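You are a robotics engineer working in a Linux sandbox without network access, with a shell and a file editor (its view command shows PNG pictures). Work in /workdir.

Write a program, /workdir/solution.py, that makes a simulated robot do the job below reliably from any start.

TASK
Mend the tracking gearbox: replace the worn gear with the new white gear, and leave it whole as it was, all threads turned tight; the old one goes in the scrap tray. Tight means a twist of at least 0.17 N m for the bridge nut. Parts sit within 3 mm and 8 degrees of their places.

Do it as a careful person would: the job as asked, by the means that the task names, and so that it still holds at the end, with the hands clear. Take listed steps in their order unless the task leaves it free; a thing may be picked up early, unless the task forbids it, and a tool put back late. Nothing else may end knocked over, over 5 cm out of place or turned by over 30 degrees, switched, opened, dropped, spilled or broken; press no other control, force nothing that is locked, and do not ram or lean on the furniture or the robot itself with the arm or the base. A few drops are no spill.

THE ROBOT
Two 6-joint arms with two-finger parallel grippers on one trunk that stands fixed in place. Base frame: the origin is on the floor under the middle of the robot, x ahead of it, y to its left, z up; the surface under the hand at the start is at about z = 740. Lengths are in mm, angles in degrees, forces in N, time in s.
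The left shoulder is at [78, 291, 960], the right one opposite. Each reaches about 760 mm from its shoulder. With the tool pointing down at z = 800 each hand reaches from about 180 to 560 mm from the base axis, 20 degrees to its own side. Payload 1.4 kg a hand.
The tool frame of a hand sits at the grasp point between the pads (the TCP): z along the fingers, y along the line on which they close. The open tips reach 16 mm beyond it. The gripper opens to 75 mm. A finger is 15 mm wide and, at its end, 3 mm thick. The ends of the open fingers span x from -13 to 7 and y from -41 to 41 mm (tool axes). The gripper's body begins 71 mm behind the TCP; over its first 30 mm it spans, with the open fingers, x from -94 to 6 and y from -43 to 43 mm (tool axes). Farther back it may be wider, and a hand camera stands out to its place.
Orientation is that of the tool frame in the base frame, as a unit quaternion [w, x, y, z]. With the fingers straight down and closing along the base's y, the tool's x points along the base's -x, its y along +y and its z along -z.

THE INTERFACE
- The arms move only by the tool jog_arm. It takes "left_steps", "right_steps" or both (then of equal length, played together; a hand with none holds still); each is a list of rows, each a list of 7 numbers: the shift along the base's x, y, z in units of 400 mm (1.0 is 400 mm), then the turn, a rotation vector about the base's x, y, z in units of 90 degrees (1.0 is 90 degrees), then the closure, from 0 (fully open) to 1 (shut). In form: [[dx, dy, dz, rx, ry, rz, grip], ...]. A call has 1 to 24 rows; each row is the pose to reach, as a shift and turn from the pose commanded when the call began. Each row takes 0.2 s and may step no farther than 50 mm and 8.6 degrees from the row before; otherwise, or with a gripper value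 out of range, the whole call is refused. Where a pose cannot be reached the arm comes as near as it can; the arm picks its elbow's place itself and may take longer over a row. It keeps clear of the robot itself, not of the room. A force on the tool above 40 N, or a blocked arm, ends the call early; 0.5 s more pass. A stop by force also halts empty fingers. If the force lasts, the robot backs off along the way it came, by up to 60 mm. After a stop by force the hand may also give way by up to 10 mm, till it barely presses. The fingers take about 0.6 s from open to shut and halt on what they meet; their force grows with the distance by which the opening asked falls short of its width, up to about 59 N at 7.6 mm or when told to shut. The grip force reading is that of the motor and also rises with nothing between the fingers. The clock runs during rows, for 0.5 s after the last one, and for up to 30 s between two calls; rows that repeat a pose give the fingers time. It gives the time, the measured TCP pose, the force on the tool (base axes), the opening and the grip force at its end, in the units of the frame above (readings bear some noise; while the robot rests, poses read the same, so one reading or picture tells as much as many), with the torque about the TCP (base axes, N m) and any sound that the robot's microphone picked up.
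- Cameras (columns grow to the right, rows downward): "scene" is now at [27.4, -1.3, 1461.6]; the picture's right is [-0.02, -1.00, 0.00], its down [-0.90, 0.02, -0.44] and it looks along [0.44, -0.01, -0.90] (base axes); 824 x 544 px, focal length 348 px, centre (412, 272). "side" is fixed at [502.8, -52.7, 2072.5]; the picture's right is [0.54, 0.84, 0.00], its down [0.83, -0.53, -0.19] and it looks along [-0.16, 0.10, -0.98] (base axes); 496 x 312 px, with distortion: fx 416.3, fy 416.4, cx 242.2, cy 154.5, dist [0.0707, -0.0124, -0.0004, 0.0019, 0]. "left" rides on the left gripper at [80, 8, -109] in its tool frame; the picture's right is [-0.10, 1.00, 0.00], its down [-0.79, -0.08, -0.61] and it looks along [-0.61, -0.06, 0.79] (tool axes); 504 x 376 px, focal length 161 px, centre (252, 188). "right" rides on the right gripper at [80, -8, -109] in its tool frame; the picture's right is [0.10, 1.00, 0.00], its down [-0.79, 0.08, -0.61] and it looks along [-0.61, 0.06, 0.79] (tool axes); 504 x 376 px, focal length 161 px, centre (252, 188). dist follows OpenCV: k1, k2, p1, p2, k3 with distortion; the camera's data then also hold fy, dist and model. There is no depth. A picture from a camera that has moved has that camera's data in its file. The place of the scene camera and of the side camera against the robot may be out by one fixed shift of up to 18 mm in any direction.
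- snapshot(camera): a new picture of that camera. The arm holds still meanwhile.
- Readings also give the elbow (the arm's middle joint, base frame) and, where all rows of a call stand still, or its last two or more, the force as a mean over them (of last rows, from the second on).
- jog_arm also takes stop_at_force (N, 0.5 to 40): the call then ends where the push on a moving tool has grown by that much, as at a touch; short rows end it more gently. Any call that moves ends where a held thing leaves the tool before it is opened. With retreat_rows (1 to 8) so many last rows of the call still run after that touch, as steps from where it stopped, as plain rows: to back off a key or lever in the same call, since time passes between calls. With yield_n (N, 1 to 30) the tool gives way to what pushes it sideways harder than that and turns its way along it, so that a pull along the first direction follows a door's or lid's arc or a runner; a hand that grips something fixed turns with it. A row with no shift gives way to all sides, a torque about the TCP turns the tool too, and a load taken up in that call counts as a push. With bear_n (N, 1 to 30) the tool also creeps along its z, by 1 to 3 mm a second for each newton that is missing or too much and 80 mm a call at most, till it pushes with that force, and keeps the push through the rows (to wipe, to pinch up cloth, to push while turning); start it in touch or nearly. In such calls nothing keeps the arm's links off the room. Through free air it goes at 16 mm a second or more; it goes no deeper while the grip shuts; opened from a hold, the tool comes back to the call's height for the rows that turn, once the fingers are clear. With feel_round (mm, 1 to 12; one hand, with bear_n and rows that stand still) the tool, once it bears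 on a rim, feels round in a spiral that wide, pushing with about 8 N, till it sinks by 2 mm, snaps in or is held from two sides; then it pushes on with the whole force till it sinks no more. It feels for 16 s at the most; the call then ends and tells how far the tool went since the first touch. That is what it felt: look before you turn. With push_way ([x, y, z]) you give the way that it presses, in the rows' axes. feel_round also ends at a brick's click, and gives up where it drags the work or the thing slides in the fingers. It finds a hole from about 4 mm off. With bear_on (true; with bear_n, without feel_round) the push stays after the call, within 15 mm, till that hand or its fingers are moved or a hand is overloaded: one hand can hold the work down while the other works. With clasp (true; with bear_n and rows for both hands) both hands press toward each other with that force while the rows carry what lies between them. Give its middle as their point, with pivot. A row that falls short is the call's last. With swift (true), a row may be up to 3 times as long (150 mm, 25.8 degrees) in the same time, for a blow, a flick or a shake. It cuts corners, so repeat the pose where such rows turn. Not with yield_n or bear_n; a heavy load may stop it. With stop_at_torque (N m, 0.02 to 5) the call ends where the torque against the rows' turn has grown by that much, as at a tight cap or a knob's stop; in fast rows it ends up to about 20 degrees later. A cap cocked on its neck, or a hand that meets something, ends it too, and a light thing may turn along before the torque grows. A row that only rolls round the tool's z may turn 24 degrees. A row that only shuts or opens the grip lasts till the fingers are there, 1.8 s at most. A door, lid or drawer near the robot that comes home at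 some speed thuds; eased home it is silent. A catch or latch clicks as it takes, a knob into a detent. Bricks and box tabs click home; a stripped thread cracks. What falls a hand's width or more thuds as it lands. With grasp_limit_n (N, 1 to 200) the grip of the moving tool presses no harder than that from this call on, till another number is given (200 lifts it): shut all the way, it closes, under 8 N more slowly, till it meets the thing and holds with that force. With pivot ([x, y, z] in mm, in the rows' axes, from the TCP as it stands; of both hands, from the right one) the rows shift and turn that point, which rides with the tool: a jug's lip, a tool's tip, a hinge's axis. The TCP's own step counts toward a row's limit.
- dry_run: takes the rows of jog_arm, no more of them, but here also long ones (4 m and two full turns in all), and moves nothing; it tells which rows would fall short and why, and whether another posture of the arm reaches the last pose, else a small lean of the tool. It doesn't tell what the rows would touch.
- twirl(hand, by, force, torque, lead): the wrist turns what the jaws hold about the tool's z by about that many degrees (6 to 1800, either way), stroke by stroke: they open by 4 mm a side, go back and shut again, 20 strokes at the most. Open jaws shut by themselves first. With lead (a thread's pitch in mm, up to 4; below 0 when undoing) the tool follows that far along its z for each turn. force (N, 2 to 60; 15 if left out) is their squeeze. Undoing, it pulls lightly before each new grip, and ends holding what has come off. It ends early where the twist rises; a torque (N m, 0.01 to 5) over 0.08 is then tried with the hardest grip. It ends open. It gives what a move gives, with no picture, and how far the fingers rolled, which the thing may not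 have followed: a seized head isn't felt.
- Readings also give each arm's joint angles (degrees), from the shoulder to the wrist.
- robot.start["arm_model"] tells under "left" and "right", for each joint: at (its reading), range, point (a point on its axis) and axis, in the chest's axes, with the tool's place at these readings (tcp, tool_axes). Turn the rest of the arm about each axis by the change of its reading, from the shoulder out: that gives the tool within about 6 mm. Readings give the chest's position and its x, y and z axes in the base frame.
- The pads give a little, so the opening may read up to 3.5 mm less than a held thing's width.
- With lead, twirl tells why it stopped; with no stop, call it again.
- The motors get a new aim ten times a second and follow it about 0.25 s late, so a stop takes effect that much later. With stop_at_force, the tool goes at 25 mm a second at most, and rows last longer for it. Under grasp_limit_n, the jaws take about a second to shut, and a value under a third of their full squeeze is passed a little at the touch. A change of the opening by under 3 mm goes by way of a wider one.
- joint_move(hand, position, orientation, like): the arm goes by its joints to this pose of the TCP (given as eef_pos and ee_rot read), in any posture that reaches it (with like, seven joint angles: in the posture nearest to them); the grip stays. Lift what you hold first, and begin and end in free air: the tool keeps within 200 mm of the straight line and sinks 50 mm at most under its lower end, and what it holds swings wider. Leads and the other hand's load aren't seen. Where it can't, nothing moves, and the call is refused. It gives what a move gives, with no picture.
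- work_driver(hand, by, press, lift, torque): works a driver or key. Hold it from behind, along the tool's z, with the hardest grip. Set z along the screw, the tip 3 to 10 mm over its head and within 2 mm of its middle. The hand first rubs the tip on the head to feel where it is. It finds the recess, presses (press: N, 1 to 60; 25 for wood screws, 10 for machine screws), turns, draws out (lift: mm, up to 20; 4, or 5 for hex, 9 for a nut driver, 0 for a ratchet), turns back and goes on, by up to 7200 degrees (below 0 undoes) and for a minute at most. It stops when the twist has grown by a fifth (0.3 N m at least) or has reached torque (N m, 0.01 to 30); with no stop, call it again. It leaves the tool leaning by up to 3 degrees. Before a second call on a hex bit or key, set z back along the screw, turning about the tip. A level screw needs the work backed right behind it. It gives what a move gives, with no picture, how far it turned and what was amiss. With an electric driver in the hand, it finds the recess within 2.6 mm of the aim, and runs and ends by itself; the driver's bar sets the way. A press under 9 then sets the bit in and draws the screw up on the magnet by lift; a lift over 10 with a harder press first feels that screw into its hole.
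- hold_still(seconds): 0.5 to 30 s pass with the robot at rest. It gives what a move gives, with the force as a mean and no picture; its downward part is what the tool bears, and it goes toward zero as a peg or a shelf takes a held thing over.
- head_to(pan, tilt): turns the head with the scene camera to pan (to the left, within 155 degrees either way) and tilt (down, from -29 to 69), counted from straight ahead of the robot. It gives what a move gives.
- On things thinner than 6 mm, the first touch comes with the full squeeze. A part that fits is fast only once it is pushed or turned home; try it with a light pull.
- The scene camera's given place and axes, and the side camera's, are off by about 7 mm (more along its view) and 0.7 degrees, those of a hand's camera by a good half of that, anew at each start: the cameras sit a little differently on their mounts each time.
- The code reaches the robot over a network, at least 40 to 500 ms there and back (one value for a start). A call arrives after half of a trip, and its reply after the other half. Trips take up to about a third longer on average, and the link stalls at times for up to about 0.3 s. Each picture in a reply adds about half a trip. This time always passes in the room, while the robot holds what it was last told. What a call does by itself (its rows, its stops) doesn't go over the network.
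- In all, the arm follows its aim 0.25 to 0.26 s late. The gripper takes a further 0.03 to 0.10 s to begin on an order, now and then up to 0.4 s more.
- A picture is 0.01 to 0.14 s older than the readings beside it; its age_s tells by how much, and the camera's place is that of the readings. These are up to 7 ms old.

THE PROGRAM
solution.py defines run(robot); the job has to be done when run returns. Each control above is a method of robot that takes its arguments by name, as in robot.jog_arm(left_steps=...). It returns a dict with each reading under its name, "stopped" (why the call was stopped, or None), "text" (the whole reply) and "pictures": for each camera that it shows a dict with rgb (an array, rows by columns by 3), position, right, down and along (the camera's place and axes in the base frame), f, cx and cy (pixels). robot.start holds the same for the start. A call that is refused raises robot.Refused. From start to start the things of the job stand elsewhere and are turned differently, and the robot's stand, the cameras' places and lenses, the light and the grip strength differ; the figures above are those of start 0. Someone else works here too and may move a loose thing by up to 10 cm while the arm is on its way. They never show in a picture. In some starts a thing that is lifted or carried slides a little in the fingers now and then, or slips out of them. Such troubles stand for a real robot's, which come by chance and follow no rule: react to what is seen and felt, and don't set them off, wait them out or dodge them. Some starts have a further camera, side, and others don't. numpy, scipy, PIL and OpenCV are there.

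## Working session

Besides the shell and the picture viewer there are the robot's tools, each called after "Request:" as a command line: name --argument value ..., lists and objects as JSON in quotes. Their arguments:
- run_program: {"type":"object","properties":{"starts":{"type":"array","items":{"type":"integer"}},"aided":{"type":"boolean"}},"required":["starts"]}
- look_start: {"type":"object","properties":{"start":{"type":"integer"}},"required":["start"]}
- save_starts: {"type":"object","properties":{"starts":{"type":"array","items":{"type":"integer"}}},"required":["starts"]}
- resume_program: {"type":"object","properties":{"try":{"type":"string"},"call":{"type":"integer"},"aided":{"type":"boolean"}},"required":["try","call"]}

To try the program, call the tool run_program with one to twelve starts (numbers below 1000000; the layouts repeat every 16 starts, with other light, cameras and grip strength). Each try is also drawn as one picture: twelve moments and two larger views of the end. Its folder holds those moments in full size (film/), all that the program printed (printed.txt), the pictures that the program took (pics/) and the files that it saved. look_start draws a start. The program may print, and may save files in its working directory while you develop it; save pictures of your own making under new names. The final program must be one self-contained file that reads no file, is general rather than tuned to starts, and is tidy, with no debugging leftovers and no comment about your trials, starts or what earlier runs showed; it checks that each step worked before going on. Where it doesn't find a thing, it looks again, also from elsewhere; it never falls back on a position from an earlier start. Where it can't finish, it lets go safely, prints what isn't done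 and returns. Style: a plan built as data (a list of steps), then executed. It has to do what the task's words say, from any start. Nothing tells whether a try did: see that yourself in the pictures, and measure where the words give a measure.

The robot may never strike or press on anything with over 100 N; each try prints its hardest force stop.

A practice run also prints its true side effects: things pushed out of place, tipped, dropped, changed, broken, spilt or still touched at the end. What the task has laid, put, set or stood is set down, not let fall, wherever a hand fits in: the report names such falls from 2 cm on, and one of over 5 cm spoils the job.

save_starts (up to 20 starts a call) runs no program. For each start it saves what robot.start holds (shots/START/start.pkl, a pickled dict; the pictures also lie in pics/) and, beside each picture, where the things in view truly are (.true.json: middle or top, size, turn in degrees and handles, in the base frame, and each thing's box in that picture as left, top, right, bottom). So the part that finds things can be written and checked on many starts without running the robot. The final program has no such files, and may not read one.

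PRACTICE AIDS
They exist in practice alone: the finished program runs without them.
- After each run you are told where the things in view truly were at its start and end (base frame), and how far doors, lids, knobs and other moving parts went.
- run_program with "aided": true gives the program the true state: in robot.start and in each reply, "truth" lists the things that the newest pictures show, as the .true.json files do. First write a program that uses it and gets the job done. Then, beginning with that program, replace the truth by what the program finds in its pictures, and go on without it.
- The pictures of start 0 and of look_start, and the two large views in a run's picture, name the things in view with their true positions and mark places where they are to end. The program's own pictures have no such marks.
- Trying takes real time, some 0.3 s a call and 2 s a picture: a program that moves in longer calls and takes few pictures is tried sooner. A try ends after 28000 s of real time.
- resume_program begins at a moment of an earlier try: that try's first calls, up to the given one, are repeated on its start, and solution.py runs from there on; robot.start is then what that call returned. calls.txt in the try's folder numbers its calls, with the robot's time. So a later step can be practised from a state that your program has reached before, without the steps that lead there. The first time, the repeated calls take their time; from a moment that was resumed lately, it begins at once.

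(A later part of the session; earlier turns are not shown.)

```bash
cd /workdir/runs; ls; ls 012_start0; cat 012_start0/printed.txt | tail -40; grep -v "stroke\|true  \|NOTE" 012_start0/trace.txt | cut -c1-200 | head -150
```

```text
002_start0
003_start0
004_start0
005_start0
006_start13
007_start0
007_start3
007_start5
008_start0
009_start0
009_start3
009_start5
009_start7
010_start0
010_start1
010_start12
010_start3
010_start5
010_start7
011_start0
011_start1
011_start12
011_start14
011_start5
011_start7
012_start0
012_start1
012_start11
012_start12
012_start13
012_start2
012_start3
012_start4
012_start5
012_start6
012_start8
012_start9
calls.txt
film
film.png
log.pkl
pics
printed.txt
solution.py
state_107.pkl
state_113.pkl
state_128.pkl
state_143.pkl
state_158.pkl
state_178.pkl
state_198.pkl
state_214.pkl
state_230.pkl
state_246.pkl
state_262.pkl
state_3.pkl
state_364.pkl
state_366.pkl
state_386.pkl
state_470.pkl
state_471.pkl
state_52.pkl
state_58.pkl
trace.txt
DONE 835.7 [(366, 'put the right nut on', 'the right nut has been moved')]
  3 confirm tray True 90 0.96 L gap 75.0 Fz 3 Mz -0.01 | true [  55 -230   12] yaw -90 tilt 0 err [0.7 0.3 0.2] mytilt 0.1
  3 confirm white gear True 110 0.98 L gap 75.0 Fz 3 Mz -0.01 | true [ -84 -232    9] yaw 78 tilt 0 err [1.3 0.5 0. ] mytilt 0.1
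MARK 0 find the gearbox: call 3, sim 4 s, real 10 s
  16 reach right nut [  0.1   0.4 -34.6   0.5   0.2  -0. ] R gap 38.0 Fz 1 Mz 0.05 | true [   0 -105   84] yaw -90 tilt 0 err [-0.  -0.   0.4] mytilt 0.0
  18 reach right nut [-1.5 -0.2 -1.2  0.2  0.1 -0.1] R gap 38.0 Fz 2 Mz -0.04 | true [   0 -105   84] yaw -90 tilt 0 err [-0.  -0.   0.4] mytilt 0.0
  50 pull right nut 14.47 R gap 23.2 Fz -1 Mz -0.02 | true [   2 -104  105] yaw -51 tilt 1 err [ -2.   -1.  -14.6] mytilt 0.0
  52 hold right nut 27 0.77 [ 0.7  0.   0.1  0.   0.  -0. ] R gap 23.2 Fz -2 Mz 0.01 | true [   3 -103  132] yaw -51 tilt 2 err [-0.7 -1.4 -0.9] mytilt 1.8
MARK 1 undo the right nut: call 52, sim 107 s, real 222 s
  54 hold right nut 18 0.53 [ 0.9 -0.1  0.1 -0.  -0.   0. ] R gap 23.2 Fz 2 Mz 0.00 | true [ -82 -161   40] yaw -148 tilt 0 err [-0.3  1.2 -1.4] mytilt 0.6
  55 down right nut -1.44 R gap 23.2 Fz 2 Mz 0.02 | true [ -82 -161    8] yaw -148 tilt 0 err [-0.5  1.9 -2. ] mytilt 0.4
  58 confirm right nut True 39 0.64 R gap 37.2 Fz -3 Mz 0.01 | true [ -82 -162    7] yaw -148 tilt 0 err [-0.8  1.8  0.3] mytilt 0.0
MARK 2 lay the right nut aside: call 58, sim 119 s, real 246 s
  71 reach left nut [ -1.2  -0.  -36.7   0.1  -0.1   0.7] L gap 38.0 Fz 1 Mz -0.03 | true [  0 105  84] yaw -90 tilt 0 err [-0.   0.   0.4] mytilt 0.0
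  73 reach left nut [ 1.3 -0.2 -0.   0.1  0.1  0.1] L gap 38.0 Fz 2 Mz 0.00 | true [  0 105  84] yaw -90 tilt 0 err [-0.   0.   0.4] mytilt 0.0
  105 pull left nut 9.75 L gap 23.2 Fz -3 Mz 0.01 | true [  1 105 100] yaw -53 tilt 2 err [-1.   0.  -9.6] mytilt 0.0
  107 hold left nut 38 0.97 [ 0.5 -0.  -0.  -0.  -0.  -0. ] L gap 23.2 Fz -2 Mz -0.01 | true [  2 104 126] yaw -53 tilt 2 err [-2.1 -0.1  0.2] mytilt 2.0
MARK 3 undo the left nut: call 107, sim 217 s, real 450 s
  109 hold left nut 27 0.66 [ 1.7  0.   0.2  0.  -0.  -0. ] L gap 23.2 Fz 2 Mz 0.01 | true [ 53 158  37] yaw -142 tilt 1 err [-3.1  1.8  0.1] mytilt 0.6
  110 down left nut 1.15 L gap 23.2 Fz 3 Mz 0.04 | true [ 51 159   7] yaw -142 tilt 0 err [0.  0.4 1.5] mytilt 0.4
  113 confirm left nut True 53 0.85 L gap 37.2 Fz -2 Mz -0.01 | true [ 51 160   7] yaw -142 tilt 0 err [ 1.3 -1.1  0.4] mytilt 0.0
MARK 4 lay the left nut aside: call 113, sim 229 s, real 477 s
  115 reach plate [ -1.5   0.1 -37.1   0.1   0.5  -0.1] L gap 37.2 Fz 1 Mz 0.05 | true [ 0  0 74] yaw -90 tilt 0 err [-0. -0.  0.] mytilt 0.0
  117 reach plate [-0.2 -0.2  1.  -0.   0.   0.1] L gap 37.2 Fz 1 Mz 0.04 | true [ 0  0 74] yaw -90 tilt 0 err [-0. -0.  0.] mytilt 0.0
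  119 slide plate 11.5 8.49 [-0.6  0.3 -3.   0.3  0.6  0.1] L gap 23.2 Fz -3 Mz 0.00 | true [ 0  0 82] yaw -90 tilt 0 err [-0.7  0.4  0.5] mytilt 0.6
  120 slide plate 23.0 20.72 [-1.2  1.5 -2.3  0.3  0.7  0.2] L gap 23.2 Fz -2 Mz -0.04 | true [-1  1 94] yaw -90 tilt 0 err [-0.4  0.6  0.7] mytilt 0.7
  122 hold plate 154 0.99 [ 0.  -0.   0.1 -0.   0.   0.2] L gap 23.2 Fz -5 Mz 0.03 | true [ -2   1 125] yaw -90 tilt 1 err [0.3 1.8 0.4] mytilt 1.5
  124 hold plate 141 0.94 [ 0.   0.   0.1  0.  -0.1  0.1] L gap 23.2 Fz 1 Mz 0.01 | true [-82   1  33] yaw -89 tilt 0 err [-0.7 -0.   0.9] mytilt 0.2
  125 down plate 1.72 L gap 23.2 Fz 6 Mz -0.03 | true [-81   2   5] yaw -89 tilt 1 err [-0.9 -0.8 -0.3] mytilt 0.1
  128 confirm plate True 230 1.0 L gap 37.2 Fz -2 Mz -0.01 | true [-81   2   3] yaw -89 tilt 0 err [-0.3 -0.1  0.3] mytilt 0.0
MARK 5 take the plate off: call 128, sim 250 s, real 522 s
  130 reach orange gear [ -1.4   0.2 -37.8  -0.1   0.4   0. ] L gap 31.2 Fz 2 Mz -0.01 | true [  0 -51  60] yaw -86 tilt 0 err [-0. -0.  0.] mytilt 0.0
  132 reach orange gear [-0.   0.3 -0.8  0.  -0.1  0. ] L gap 31.2 Fz 2 Mz 0.02 | true [  0 -51  60] yaw -86 tilt 0 err [-0. -0.  0.] mytilt 0.0
  134 slide orange gear 14.5 12.09 [ 0.4  0.2 -2.4  0.1  0.2 -0. ] L gap 17.4 Fz -2 Mz 0.02 | true [  0 -51  72] yaw -86 tilt 1 err [0.3 0.2 0.1] mytilt 0.2
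  135 slide orange gear 29.0 27.11 [-1.  -0.3 -1.9  0.2  0.2  0.2] L gap 17.4 Fz -1 Mz -0.01 | true [  0 -51  87] yaw -86 tilt 1 err [-1.1 -0.2  0.1] mytilt 0.3
  137 hold orange gear 74 0.79 [-0.5 -0.2  0.2  0.   0.5 -0. ] L gap 17.4 Fz -2 Mz -0.01 | true [  0 -52 121] yaw -86 tilt 1 err [-0.5  0.2 -0.1] mytilt 1.0
  139 hold orange gear 67 0.71 [-0.8 -0.1  0.2 -0.   0.5  0. ] L gap 17.4 Fz 2 Mz 0.03 | true [-12 182  40] yaw -51 tilt 0 err [ 2.7  0.5 -0.7] mytilt 0.6
  140 down orange gear -0.83 L gap 17.4 Fz 3 Mz -0.04 | true [-11 181   9] yaw -51 tilt 0 err [ 1.4 -1.2 -0.8] mytilt 0.3
  143 confirm orange gear True 113 0.96 L gap 31.4 Fz -2 Mz -0.07 | true [-11 181   9] yaw -51 tilt 0 err [ 0.3 -0.4 -0. ] mytilt 0.3
MARK 6 take the orange gear off: call 143, sim 270 s, real 560 s
  145 reach blue gear [ -0.4   2.2 -37.1  -0.   -0.1   0.4] L gap 31.4 Fz 2 Mz -0.01 | true [  0 -14  51] yaw -86 tilt 0 err [-0.   0.5  0. ] mytilt 0.0
  147 reach blue gear [-0.1  0.1 -1.  -0.  -0.2  0. ] L gap 31.4 Fz 2 Mz 0.02 | true [  0 -14  51] yaw -86 tilt 0 err [-0.   0.5  0. ] mytilt 0.0
  149 slide blue gear 19.0 17.05 [-0.2  0.1 -1.9  0.3  0.2  0.1] L gap 17.2 Fz -3 Mz -0.01 | true [  0 -13  68] yaw -86 tilt 0 err [-0.3 -0.3  0.1] mytilt 0.3
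  150 slide blue gear 38.0 37.74 [ 0.9 -0.8 -0.3 -0.2  0.   0. ] L gap 17.2 Fz -2 Mz -0.02 | true [  1 -15  88] yaw -86 tilt 0 err [-0.1  0.7  0.7] mytilt 0.2
  152 hold blue gear 63 0.68 [-0.4 -0.1  0.3 -0.   0.3  0. ] L gap 17.2 Fz -2 Mz -0.02 | true [  1 -15 120] yaw -86 tilt 0 err [0.7 0.  0.7] mytilt 0.3
  154 hold blue gear 60 0.62 [-0.8 -0.   0.4  0.   0.5  0. ] L gap 17.2 Fz 2 Mz 0.00 | true [ 49 221  40] yaw -48 tilt 0 err [ 2.1  0.7 -0.7] mytilt 0.3
  155 down blue gear -0.43 L gap 17.2 Fz 3 Mz 0.02 | true [ 48 220   9] yaw -49 tilt 0 err [ 2.3 -0.7 -0.4] mytilt 0.2
  158 confirm blue gear True 94 0.8 L gap 31.2 Fz -3 Mz -0.04 | true [ 48 220   9] yaw -49 tilt 0 err [ 1.4 -1.1 -0.1] mytilt 0.3
MARK 7 take the blue gear off: call 158, sim 291 s, real 598 s
  160 review  323 0.71 [ 0.9 -0.   0.2 -0.1 -0.2 -0.4] L gap 31.2 Fz 2 Mz 0.04 | chassis moved [1. 0. 0.] yaw 0 tilt 0
  160 confirm left nut True 53 0.85 L gap 31.2 Fz 2 Mz 0.04 | true [ 51 160   7] yaw -142 tilt 0 err [0.3 0.2 0.4] mytilt 0.0
  160 confirm right nut True 41 0.71 L gap 31.2 Fz 2 Mz 0.04 | true [ -83 -162    7] yaw -148 tilt 0 err [0.9 0.1 0.4] mytilt 0.0
  160 confirm plate True 234 0.91 L gap 31.2 Fz 2 Mz 0.04 | true [-81   2   3] yaw -89 tilt 0 err [ 1.2 -0.8 -0.3] mytilt 0.1
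  160 confirm orange gear True 99 0.86 L gap 31.2 Fz 2 Mz 0.04 | true [-11 181   9] yaw -51 tilt 0 err [-1.2 -1.  -0. ] mytilt 0.1
  160 confirm blue gear True 99 0.86 L gap 31.2 Fz 2 Mz 0.04 | true [ 48 220   9] yaw -49 tilt 0 err [-0.  -0.3 -0. ] mytilt 0.1
  160 confirm white gear True 112 1.0 L gap 31.2 Fz 2 Mz 0.04 | true [ -85 -232    9] yaw 78 tilt 0 err [ 2.9  0.  -0. ] mytilt 0.0
  160 confirm tray True 92 0.98 L gap 31.2 Fz 2 Mz 0.04 | true [  54 -230   12] yaw -90 tilt 0 err [2.  1.2 0.3] mytilt 0.1
  162 reach worn gear [  1.7   3.  -35.3   0.3  -0.3   0.3] L gap 31.2 Fz 1 Mz -0.03 | true [ 0 24 42] yaw -86 tilt 0 err [-0.  0.  0.] mytilt 0.0
  164 reach worn gear [-0.1 -1.7  0.8 -0.3  0.1 -0. ] L gap 31.2 Fz 3 Mz -0.05 | true [ 0 24 42] yaw -86 tilt 1 err [-0.  0.  0.] mytilt 0.0
  166 slide worn gear 15.67 14.38 [ 0.3  0.3 -1.3 -0.1  0.2  0.1] L gap 17.6 Fz -3 Mz -0.04 | true [ 0 24 56] yaw -88 tilt 1 err [0.2 0.3 0.4] mytilt 0.2
  167 slide worn gear 31.33 30.5 [-0.3  0.  -0.8 -0.   0.3  0. ] L gap 17.6 Fz -2 Mz -0.01 | true [ 0 24 73] yaw -88 tilt 1 err [-0.4  0.  -0.5] mytilt 0.3
  168 slide worn gear 47.0 46.17 [ 0.1 -0.2 -0.8  0.   0.2  0. ] L gap 17.6 Fz -3 Mz -0.03 | true [ 0 24 88] yaw -88 tilt 1 err [ 0.  -0.2  0.2] mytilt 0.2
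  170 hold worn gear 10 0.62 [-0.2 -0.  -0.  -0.   0.   0. ] L gap 17.6 Fz -3 Mz -0.01 | true [  0  24 124] yaw -88 tilt 1 err [-0.1  0.2  0.2] mytilt 0.3
  172 hold worn gear 28 0.58 [-0.2 -0.  -0.  -0.   0.1  0. ] L gap 17.6 Fz 1 Mz 0.04 | true [  56 -229   72] yaw -108 tilt 1 err [0.6 0.2 2.5] mytilt 0.2
  172 confirm tray True 48 0.8 L gap 17.6 Fz 1 Mz 0.04 | true [  54 -230   12] yaw -90 tilt 0 err [ 4.1 -4.   0.7] mytilt 0.1
  174 hold worn gear 46 0.57 [-0.2  0.  -0.4 -0.  -0.   0. ] L gap 17.6 Fz 0 Mz -0.03 | true [  57 -234   40] yaw -108 tilt 1 err [ 0.4 -0.2  3.7] mytilt 0.2
  175 down worn gear 2.57 L gap 17.6 Fz 3 Mz 0.00 | true [  59 -234   14] yaw -108 tilt 1 err [0.  0.2 2. ] mytilt 0.3
  178 scrapped worn gear 95 0.83 L gap 31.6 Fz -3 Mz 0.00 | true [  59 -234   13] yaw -108 tilt 0 err [0.  0.2 0.4] mytilt 0.0
MARK 8 put the worn gear in the scrap tray: call 178, sim 319 s, real 657 s
  180 confirm white gear True 101 0.86 L gap 31.6 Fz 1 Mz -0.02 | true [ -85 -232    9] yaw 78 tilt 0 err [ 2.8 -2.  -0.1] mytilt 0.1
  180 reach white gear [ -0.4  -1.6 -39.1   0.2   0.5   0.4] L gap 31.6 Fz 1 Mz -0.02 | true [ -85 -232    9] yaw 78 tilt 0 err [ 2.8 -2.  -0.1] mytilt 0.1
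  182 confirm white gear False 56 0.59 L gap 31.6 Fz 2 Mz -0.04 | true [ -85 -232    9] yaw 78 tilt 0 err [ 2.8 -2.  -0.1] mytilt 0.1
  182 confirm white gear True 62 0.67 L gap 31.6 Fz 2 Mz -0.04 | true [ -85 -232    9] yaw 78 tilt 0 err [ 2.2 -1.8  0. ] mytilt 0.2
  182 reach white gear [-0.5  0.6 -2.2  0.4  0.1 -0. ] L gap 31.6 Fz 2 Mz -0.04 | true [ -85 -232    9] yaw 78 tilt 0 err [ 2.2 -1.8  0. ] mytilt 0.2
  184 confirm white gear True 58 0.62 L gap 31.6 Fz 0 Mz 0.02 | true [ -85 -232    9] yaw 78 tilt 0 err [ 1.2 -2.7 -0. ] mytilt 0.2
  184 reach white gear [-1.3 -0.2 -1.3 -0.1  0.2  0.2] L gap 31.6 Fz 0 Mz 0.02 | true [ -85 -232    9] yaw 78 tilt 0 err [ 1.2 -2.7 -0. ] mytilt 0.2
  187 hold white gear 59 0.61 [ 0.3  0.   0.  -0.   0.2  0. ] L gap 17.2 Fz -1 Mz 0.02 | true [ -83 -233  126] yaw 77 tilt 1 err [ 1.5 -1.5 -0.8] mytilt 0.2
  189 hold white gear 70 0.8 [ 1.  -0.2 -0.4  0.  -0.  -0. ] L gap 17.2 Fz 1 Mz 0.01 | true [ -3  28 103] yaw 110 tilt 1 err [ 2.2 -0.8 -1.8] mytilt 0.3
  191 hold white gear 74 0.81 [ 1.3 -0.2 -0.6  0.  -0.1 -0. ] L gap 17.2 Fz 2 Mz -0.07 | true [-2 25 90] yaw 110 tilt 1 err [ 1.  -0.8 -2.2] mytilt 0.3
  192 slide white gear 36.0 40.87 [-0.9  0.5  4.9  0.1  0.2 -0. ] L gap 17.2 Fz 6 Mz 0.02 | true [-2 25 85] yaw 110 tilt 0 err [ 1.  -0.5 -2.1] mytilt 0.3
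  193 slide white gear 36.0 40.91 [-0.7  0.3  4.9  0.3 -0.  -0. ] L gap 17.2 Fz 4 Mz 0.04 | true [-2 25 85] yaw 110 tilt 1 err [ 1.3 -0.6 -2.1] mytilt 0.3
  194 slide white gear 36.0 35.62 [ 0.6 -0.1 -0.4 -0.2  0.   0.2] L gap 17.2 Fz -0 Mz 0.01 | true [-1 24 80] yaw 110 tilt 1 err [ 1.6 -0.1 -2.4] mytilt 0.2
  195 slide white gear -3.0 -1.84 [ 0.8 -1.1  1.2 -0.2  0.2  0. ] L gap 17.2 Fz 3 Mz -0.01 | true [ 0 24 42] yaw 110 tilt 0 err [ 0.7 -1.1 -1.8] mytilt 0.3
  198 on pin white gear 76 0.84 [-0.   0.  -0.4  0.   0.   0. ] L gap 31.2 Fz -2 Mz 0.02 | true [ 0 24 42] yaw 110 tilt 0 err [-0.  0.  0.] mytilt 0.0
MARK 9 fit the white gear: call 198, sim 354 s, real 740 s
  200 confirm blue gear True 93 0.8 L gap 31.2 Fz 3 Mz 0.00 | true [ 48 220   9] yaw -49 tilt 0 err [ 1.  -0.8 -0.1] mytilt 0.3
  200 reach blue gear [  2.   -0.3 -36.8   0.   -0.1  -0.4] L gap 31.2 Fz 3 Mz 0.00 | true [ 48 220   9] yaw -49 tilt 0 err [ 1.  -0.8 -0.1] mytilt 0.3
  202 confirm blue gear True 66 0.73 L gap 31.2 Fz 1 Mz 0.01 | true [ 48 220   9] yaw -49 tilt 0 err [ 1.1 -0.3 -0.2] mytilt 0.3
  202 reach blue gear [ 1.5 -0.3 -0.  -0.2  0.3 -0. ] L gap 31.2 Fz 1 Mz 0.01 | true [ 48 220   9] yaw -49 tilt 0 err [ 1.1 -0.3 -0.2] mytilt 0.3
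  205 hold blue gear 57 0.61 [-0.7  0.   0.3 -0.   0.5  0. ] L gap 17.4 Fz -3 Mz 0.01 | true [ 48 220 123] yaw -48 tilt 0 err [ 2.2 -0.2 -0.7] mytilt 1.1
  207 hold blue gear 66 0.72 [-0.5 -0.   0.3  0.   0.4 -0. ] L gap 17.4 Fz 2 Mz 0.02 | true [ -2 -15 101] yaw -86 tilt 1 err [ 1.   0.3 -0.4] mytilt 0.2
  209 hold blue gear 66 0.73 [-0.2  0.   0.3  0.1  0.4 -0. ] L gap 17.4 Fz 2 Mz -0.05 | true [ -1 -14  89] yaw -85 tilt 1 err [ 0.  -0.6 -0.7] mytilt 0.2
  210 slide blue gear 27.0 27.2 [-0.3 -0.4  0.2 -0.2 -0.2 -0. ] L gap 17.4 Fz 1 Mz 0.01 | true [ -1 -14  79] yaw -85 tilt 1 err [ 0.8  0.1 -0.8] mytilt 0.2
  211 slide blue gear -3.0 -0.18 [-0.1 -0.6  2.8 -0.2 -0.3 -0.1] L gap 17.4 Fz 4 Mz 0.00 | true [  0 -14  51] yaw -85 tilt 1 err [ 0.  -0.2 -0.2] mytilt 0.4
  214 on pin blue gear 79 0.87 [ 0.4 -0.1 -0.1  0.1  0.1  0. ] L gap 31.4 Fz -2 Mz -0.01 | true [  0 -14  51] yaw -85 tilt 0 err [-0.   0.5  0. ] mytilt 0.0
MARK 10 put the blue gear back: call 214, sim 377 s, real 786 s
  216 confirm orange gear True 98 0.84 L gap 31.4 Fz 0 Mz 0.04 | true [-11 181   9] yaw -51 tilt 0 err [ 0.1 -0.1 -0.1] mytilt 0.2
  216 reach orange gear [  2.6  -0.9 -36.3  -0.3   0.1  -0.2] L gap 31.4 Fz 0 Mz 0.04 | true [-11 181   9] yaw -51 tilt 0 err [ 0.1 -0.1 -0.1] mytilt 0.2
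  218 confirm orange gear False 55 0.6 L gap 31.4 Fz 2 Mz 0.03 | true [-11 181   9] yaw -51 tilt 0 err [ 0.1 -0.1 -0.1] mytilt 0.2
  218 confirm orange gear True 56 0.61 L gap 31.4 Fz 2 Mz 0.03 | true [-11 181   9] yaw -51 tilt 0 err [ 0.1  0.2 -0.1] mytilt 0.3
  218 reach orange gear [ 1.5  0.7 -0.5  0.1  0.2  0.2] L gap 31.4 Fz 2 Mz 0.03 | true [-11 181   9] yaw -51 tilt 0 err [ 0.1  0.2 -0.1] mytilt 0.3
  221 hold orange gear 63 0.68 [-0.7 -0.1  0.3 -0.   0.5  0. ] L gap 17.4 Fz -3 Mz -0.01 | true [-11 180 124] yaw -51 tilt 0 err [ 1.6 -0.5 -0.8] mytilt 0.8
  223 hold orange gear 72 0.77 [-0.6 -0.2  0.2  0.   0.5 -0. ] L gap 17.4 Fz 1 Mz -0.02 | true [ -1 -54 103] yaw -85 tilt 1 err [ 1.   0.4 -0.3] mytilt 0.4
  225 hold orange gear 76 0.84 [-0.4 -0.1  0.2  0.   0.5 -0. ] L gap 17.4 Fz 1 Mz 0.00 | true [  0 -52  89] yaw -85 tilt 1 err [ 0.4  0.8 -0.4] mytilt 0.3
  226 slide orange gear 18.0 18.67 [ 0.2  0.1  0.6 -0.2 -0.2 -0.1] L gap 17.4 Fz 2 Mz 0.04 | true [  0 -51  79] yaw -85 tilt 1 err [ 0.2  0.1 -0.3] mytilt 0.3
  227 slide orange gear -3.0 -0.3 [-0.2 -0.5  2.7 -0.1 -0.3  0.1] L gap 17.4 Fz 5 Mz -0.03 | true [  0 -51  60] yaw -85 tilt 1 err [-0.1 -0.5 -0.3] mytilt 0.3
  230 on pin orange gear 80 0.82 [ 0.4 -0.1 -0.2  0.1  0.1 -0. ] L gap 31.4 Fz -2 Mz 0.02 | true [  0 -51  60] yaw -90 tilt 0 err [-0. -0.  0.] mytilt 0.0
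MARK 11 put the orange gear back: call 230, sim 399 s, real 827 s
  232 confirm plate True 232 1.0 L gap 37.4 Fz 2 Mz -0.01 | true [-81   2   3] yaw -89 tilt 0 err [-0.2 -0.8  0.2] mytilt 0.1
  232 reach plate [ -1.2  -0.9 -36.6   0.2  -0.3  -0.1] L gap 37.4 Fz 2 Mz -0.01 | true [-81   2   3] yaw -89 tilt 0 err [-0.2 -0.8  0.2] mytilt 0.1
  234 confirm plate True 229 0.99 L gap 37.4 Fz 3 Mz -0.04 | true [-81   2   3] yaw -89 tilt 0 err [ 0.  -0.9  0.2] mytilt 0.0
  234 reach plate [-0.2 -1.6 -0.8  0.1 -0.2 -0.1] L gap 37.4 Fz 3 Mz -0.04 | true [-81   2   3] yaw -89 tilt 0 err [ 0.  -0.9  0.2] mytilt 0.0
  237 hold plate 151 0.96 [-0.1 -0.   0.1  0.   0.   0.1] L gap 22.8 Fz -3 Mz 0.01 | true [-82   2 125] yaw -90 tilt 0 err [ 0.5 -0.   0.5] mytilt 0.5
  239 hold plate 140 0.99 [ 0.  -0.  -0.   0.  -0.   0.1] L gap 22.8 Fz 1 Mz 0.02 | true [  0   0 107] yaw -90 tilt 0 err [0.1 0.5 0.5] mytilt 0.2
  241 hold plate 135 0.98 [ 0.  -0.  -0.   0.   0.   0.1] L gap 22.8 Fz 1 Mz 0.00 | true [ 0  0 96] yaw -90 tilt 0 err [ 0.   0.8 -0. ] mytilt 0.3
  242 slide plate 12.0 11.42 [-0.3 -0.  -0.6  0.1  0.1  0.1] L gap 22.8 Fz 0 Mz -0.05 | true [ 0  0 85] yaw -90 tilt 0 err [-0.3 -0.   0.4] mytilt 0.1
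  243 slide plate -3.0 0.06 [ 0.1 -0.1  3.1  0.   0.  -0. ] L gap 22.8 Fz 4 Mz 0.03 | true [ 0  0 74] yaw -90 tilt 0 err [ 0.1 -0.1  0.1] mytilt 0.0
  246 on pin plate 195 0.97 [ 0.   0.1  0.3 -0.   0.   0. ] L gap 36.8 Fz -2 Mz -0.01 | true [ 0  0 74] yaw -90 tilt 0 err [-0. -0.  0.] mytilt 0.0
MARK 12 put the plate back: call 246, sim 420 s, real 863 s
  248 confirm left nut True 43 0.69 L gap 36.8 Fz 2 Mz -0.06 | true [ 51 160   7] yaw -142 tilt 0 err [ 0.7 -0.3  0.4] mytilt 0.0
  248 reach left nut [  0.3   0.1 -36.6  -0.4   0.1  -0.3] L gap 36.8 Fz 2 Mz -0.06 | true [ 51 160   7] yaw -142 tilt 0 err [ 0.7 -0.3  0.4] mytilt 0.0
  250 confirm left nut True 54 0.79 L gap 36.8 Fz 2 Mz 0.02 | true [ 51 160   7] yaw -142 tilt 0 err [ 0.9 -0.4  0.5] mytilt 0.0
  250 reach left nut [-0.  -0.  -0.8 -0.2 -0.   0.1] L gap 36.8 Fz 2 Mz 0.02 | true [ 51 160   7] yaw -142 tilt 0 err [ 0.9 -0.4  0.5] mytilt 0.0
  253 hold left nut 27 0.73 [ 0.4  0.   0.   0.  -0.  -0. ] L gap 23.2 Fz -2 Mz -0.02 | true [ 51 159 127] yaw -142 tilt 0 err [ 0.   0.1 -0.1] mytilt 0.3
  255 hold left nut 37 1.0 [ 0.4 -0.   0.1  0.   0.  -0. ] L gap 23.2 Fz 2 Mz 0.03 | true [  1 104 115] yaw 138 tilt 0 err [-0.2 -0.5 -0.6] mytilt 0.2
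  257 hold left nut 36 1.0 [ 0.3 -0.   0.  -0.   0.   0. ] L gap 23.2 Fz 3 Mz 0.00 | true [  0 104 101] yaw 138 tilt 0 err [-0.5  0.5 -0. ] mytilt 0.2
  258 slide left nut 6.0 5.76 [ 0.  -0.1 -0.2  0.1 -0.1  0. ] L gap 23.2 Fz 2 Mz -0.05 | true [  0 105  90] yaw 138 tilt 0 err [ 0.  -0.1  0.2] mytilt 0.1
  259 slide left nut 3.0 5.61 [ 0.1  0.4  2.6 -0.  -0.1  0. ] L gap 23.2 Fz 3 Mz 0.06 | true [  0 105  90] yaw 138 tilt 0 err [0.1 0.3 0. ] mytilt 0.1
  262 on pin left nut 57 1.0 [ 0.   0.   5.8  0.  -0.  -0. ] L gap 37.2 Fz -2 Mz -0.01 | true [  0 105  90] yaw 138 tilt 0 err [-0.   0.   0.4] mytilt 0.0
MARK 13 put the left nut on: call 262, sim 444 s, real 907 s
  265 reach left nut [  0.6   0.6 -35.6  -0.4  -0.5   0.1] L gap 37.2 Fz 2 Mz -0.06 | true [  0 105  90] yaw 138 tilt 0 err [-0.   0.   0.4] mytilt 0.0
  267 reach left nut [ 0.   0.1  0.  -0.1 -0.4  0.1] L gap 37.2 Fz 2 Mz 0.01 | true [  0 105  90] yaw 138 tilt 0 err [-0.   0.   0.4] mytilt 0.0
  270 on pin left nut 63 1.0 [-0.  -0.   5.5 -0.  -0.  -0. ] L gap 37.6 Fz 0 Mz -0.07 | true [  0 105  90] yaw -62 tilt 0 err [-0.   0.  -0.2] mytilt 0.0
  273 on pin left nut 61 0.98 [-0. -0.  5. -0.  0. -0.] L gap 37.6 Fz -0 Mz -0.07 | true [  0 105  89] yaw 98 tilt 0 err [-0.   0.   0.3] mytilt 0.0
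  276 on pin left nut 49 0.83 [-0.1 -0.   4.4 -0.  -0.  -0. ] L gap 37.2 Fz -0 Mz -0.03 | true [  0 105  89] yaw -101 tilt 0 err [-0.   0.  -0.3] mytilt 0.0
  279 on pin left nut 59 0.95 [-0.1 -0.   3.8 -0.  -0.  -0. ] L gap 37.6 Fz -1 Mz -0.04 | true [  0 105  88] yaw 60 tilt 0 err [-0.   0.   0.2] mytilt 0.0
  282 on pin left nut 50 0.81 [-0.1 -0.   3.3  0.  -0.  -0. ] L gap 37.6 Fz -0 Mz 0.00 | true [  0 105  88] yaw -140 tilt 0 err [-0.   0.  -0.4] mytilt 0.0
  285 on pin left nut 54 0.86 [-0.1 -0.   2.8  0.  -0.   0. ] L gap 37.2 Fz -1 Mz -0.03 | true [  0 105  87] yaw 20 tilt 0 err [-0.   0.   0.1] mytilt 0.0
  288 on pin left nut 53 0.84 [-0.1 -0.   2.1 -0.  -0.  -0. ] L gap 37.6 Fz -0 Mz -0.06 | true [  0 105  87] yaw -180 tilt 0 err [-0.   0.  -0.5] mytilt 0.0
  291 on pin left nut 50 0.82 [-0.2 -0.   1.6 -0.  -0.   0. ] L gap 37.6 Fz -1 Mz -0.06 | true [  0 105  86] yaw -19 tilt 0 err [-0.  0. -0.] mytilt 0.0
  294 on pin left nut 52 0.85 [-0.1 -0.   1.1 -0.  -0.  -0. ] L gap 37.2 Fz -1 Mz -0.01 | true [  0 105  85] yaw 140 tilt 0 err [-0.   0.   0.4] mytilt 0.0
  297 on pin left nut 51 0.84 [-0.1 -0.   0.6 -0.  -0.  -0. ] L gap 37.6 Fz -1 Mz -0.04 | true [  0 105  85] yaw -59 tilt 0 err [-0.   0.  -0.2] mytilt 0.0
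  301 torque left nut 24.0 24.21 L gap 37.6 Fz -1 Mz 0.06 | true [  0 105  85] yaw -65 tilt 0 err [-0.   0.  -0.2] mytilt 0.0
  302 torque left nut 20.0 20.2 L gap 37.6 Fz 0 Mz 0.05 | true [  0 105  85] yaw -65 tilt 0 err [-0.   0.  -0.2] mytilt 0.0
  304 torque left nut 12.0 12.16 L gap 23.6 Fz 0 Mz 0.06 | true [  0 105  85] yaw -73 tilt 0 err [-0.   0.  -0.2] mytilt 0.0
  305 torque left nut 8.0 8.41 L gap 23.6 Fz 1 Mz 0.09 | true [  0 105  85] yaw -77 tilt 0 err [-0.   0.  -0.2] mytilt 0.0
  306 torque left nut 4.0 4.39 L gap 23.6 Fz 0 Mz 0.06 | true [  0 105  85] yaw -81 tilt 0 err [-0.   0.  -0.2] mytilt 0.0
  307 torque left nut 0.0 0.12 L gap 23.6 Fz 1 Mz 0.06 | true [  0 105  85] yaw -85 tilt 0 err [-0.   0.  -0.2] mytilt 0.0
  308 torque left nut -4.0 -3.69 L gap 23.6 Fz 0 Mz 0.07 | true [  0 105  85] yaw -89 tilt 0 err [-0.   0.  -0.2] mytilt 0.0
  309 torque left nut -8.0 -7.65 L gap 23.6 Fz 1 Mz 0.08 | true [  1 105  85] yaw -93 tilt 0 err [-1.   0.  -0.2] mytilt 0.0
  310 torque left nut -12.0 -11.82 L gap 23.6 Fz 0 Mz 0.09 | true [  1 105  85] yaw -97 tilt 0 err [-1.   0.  -0.2] mytilt 0.0
```

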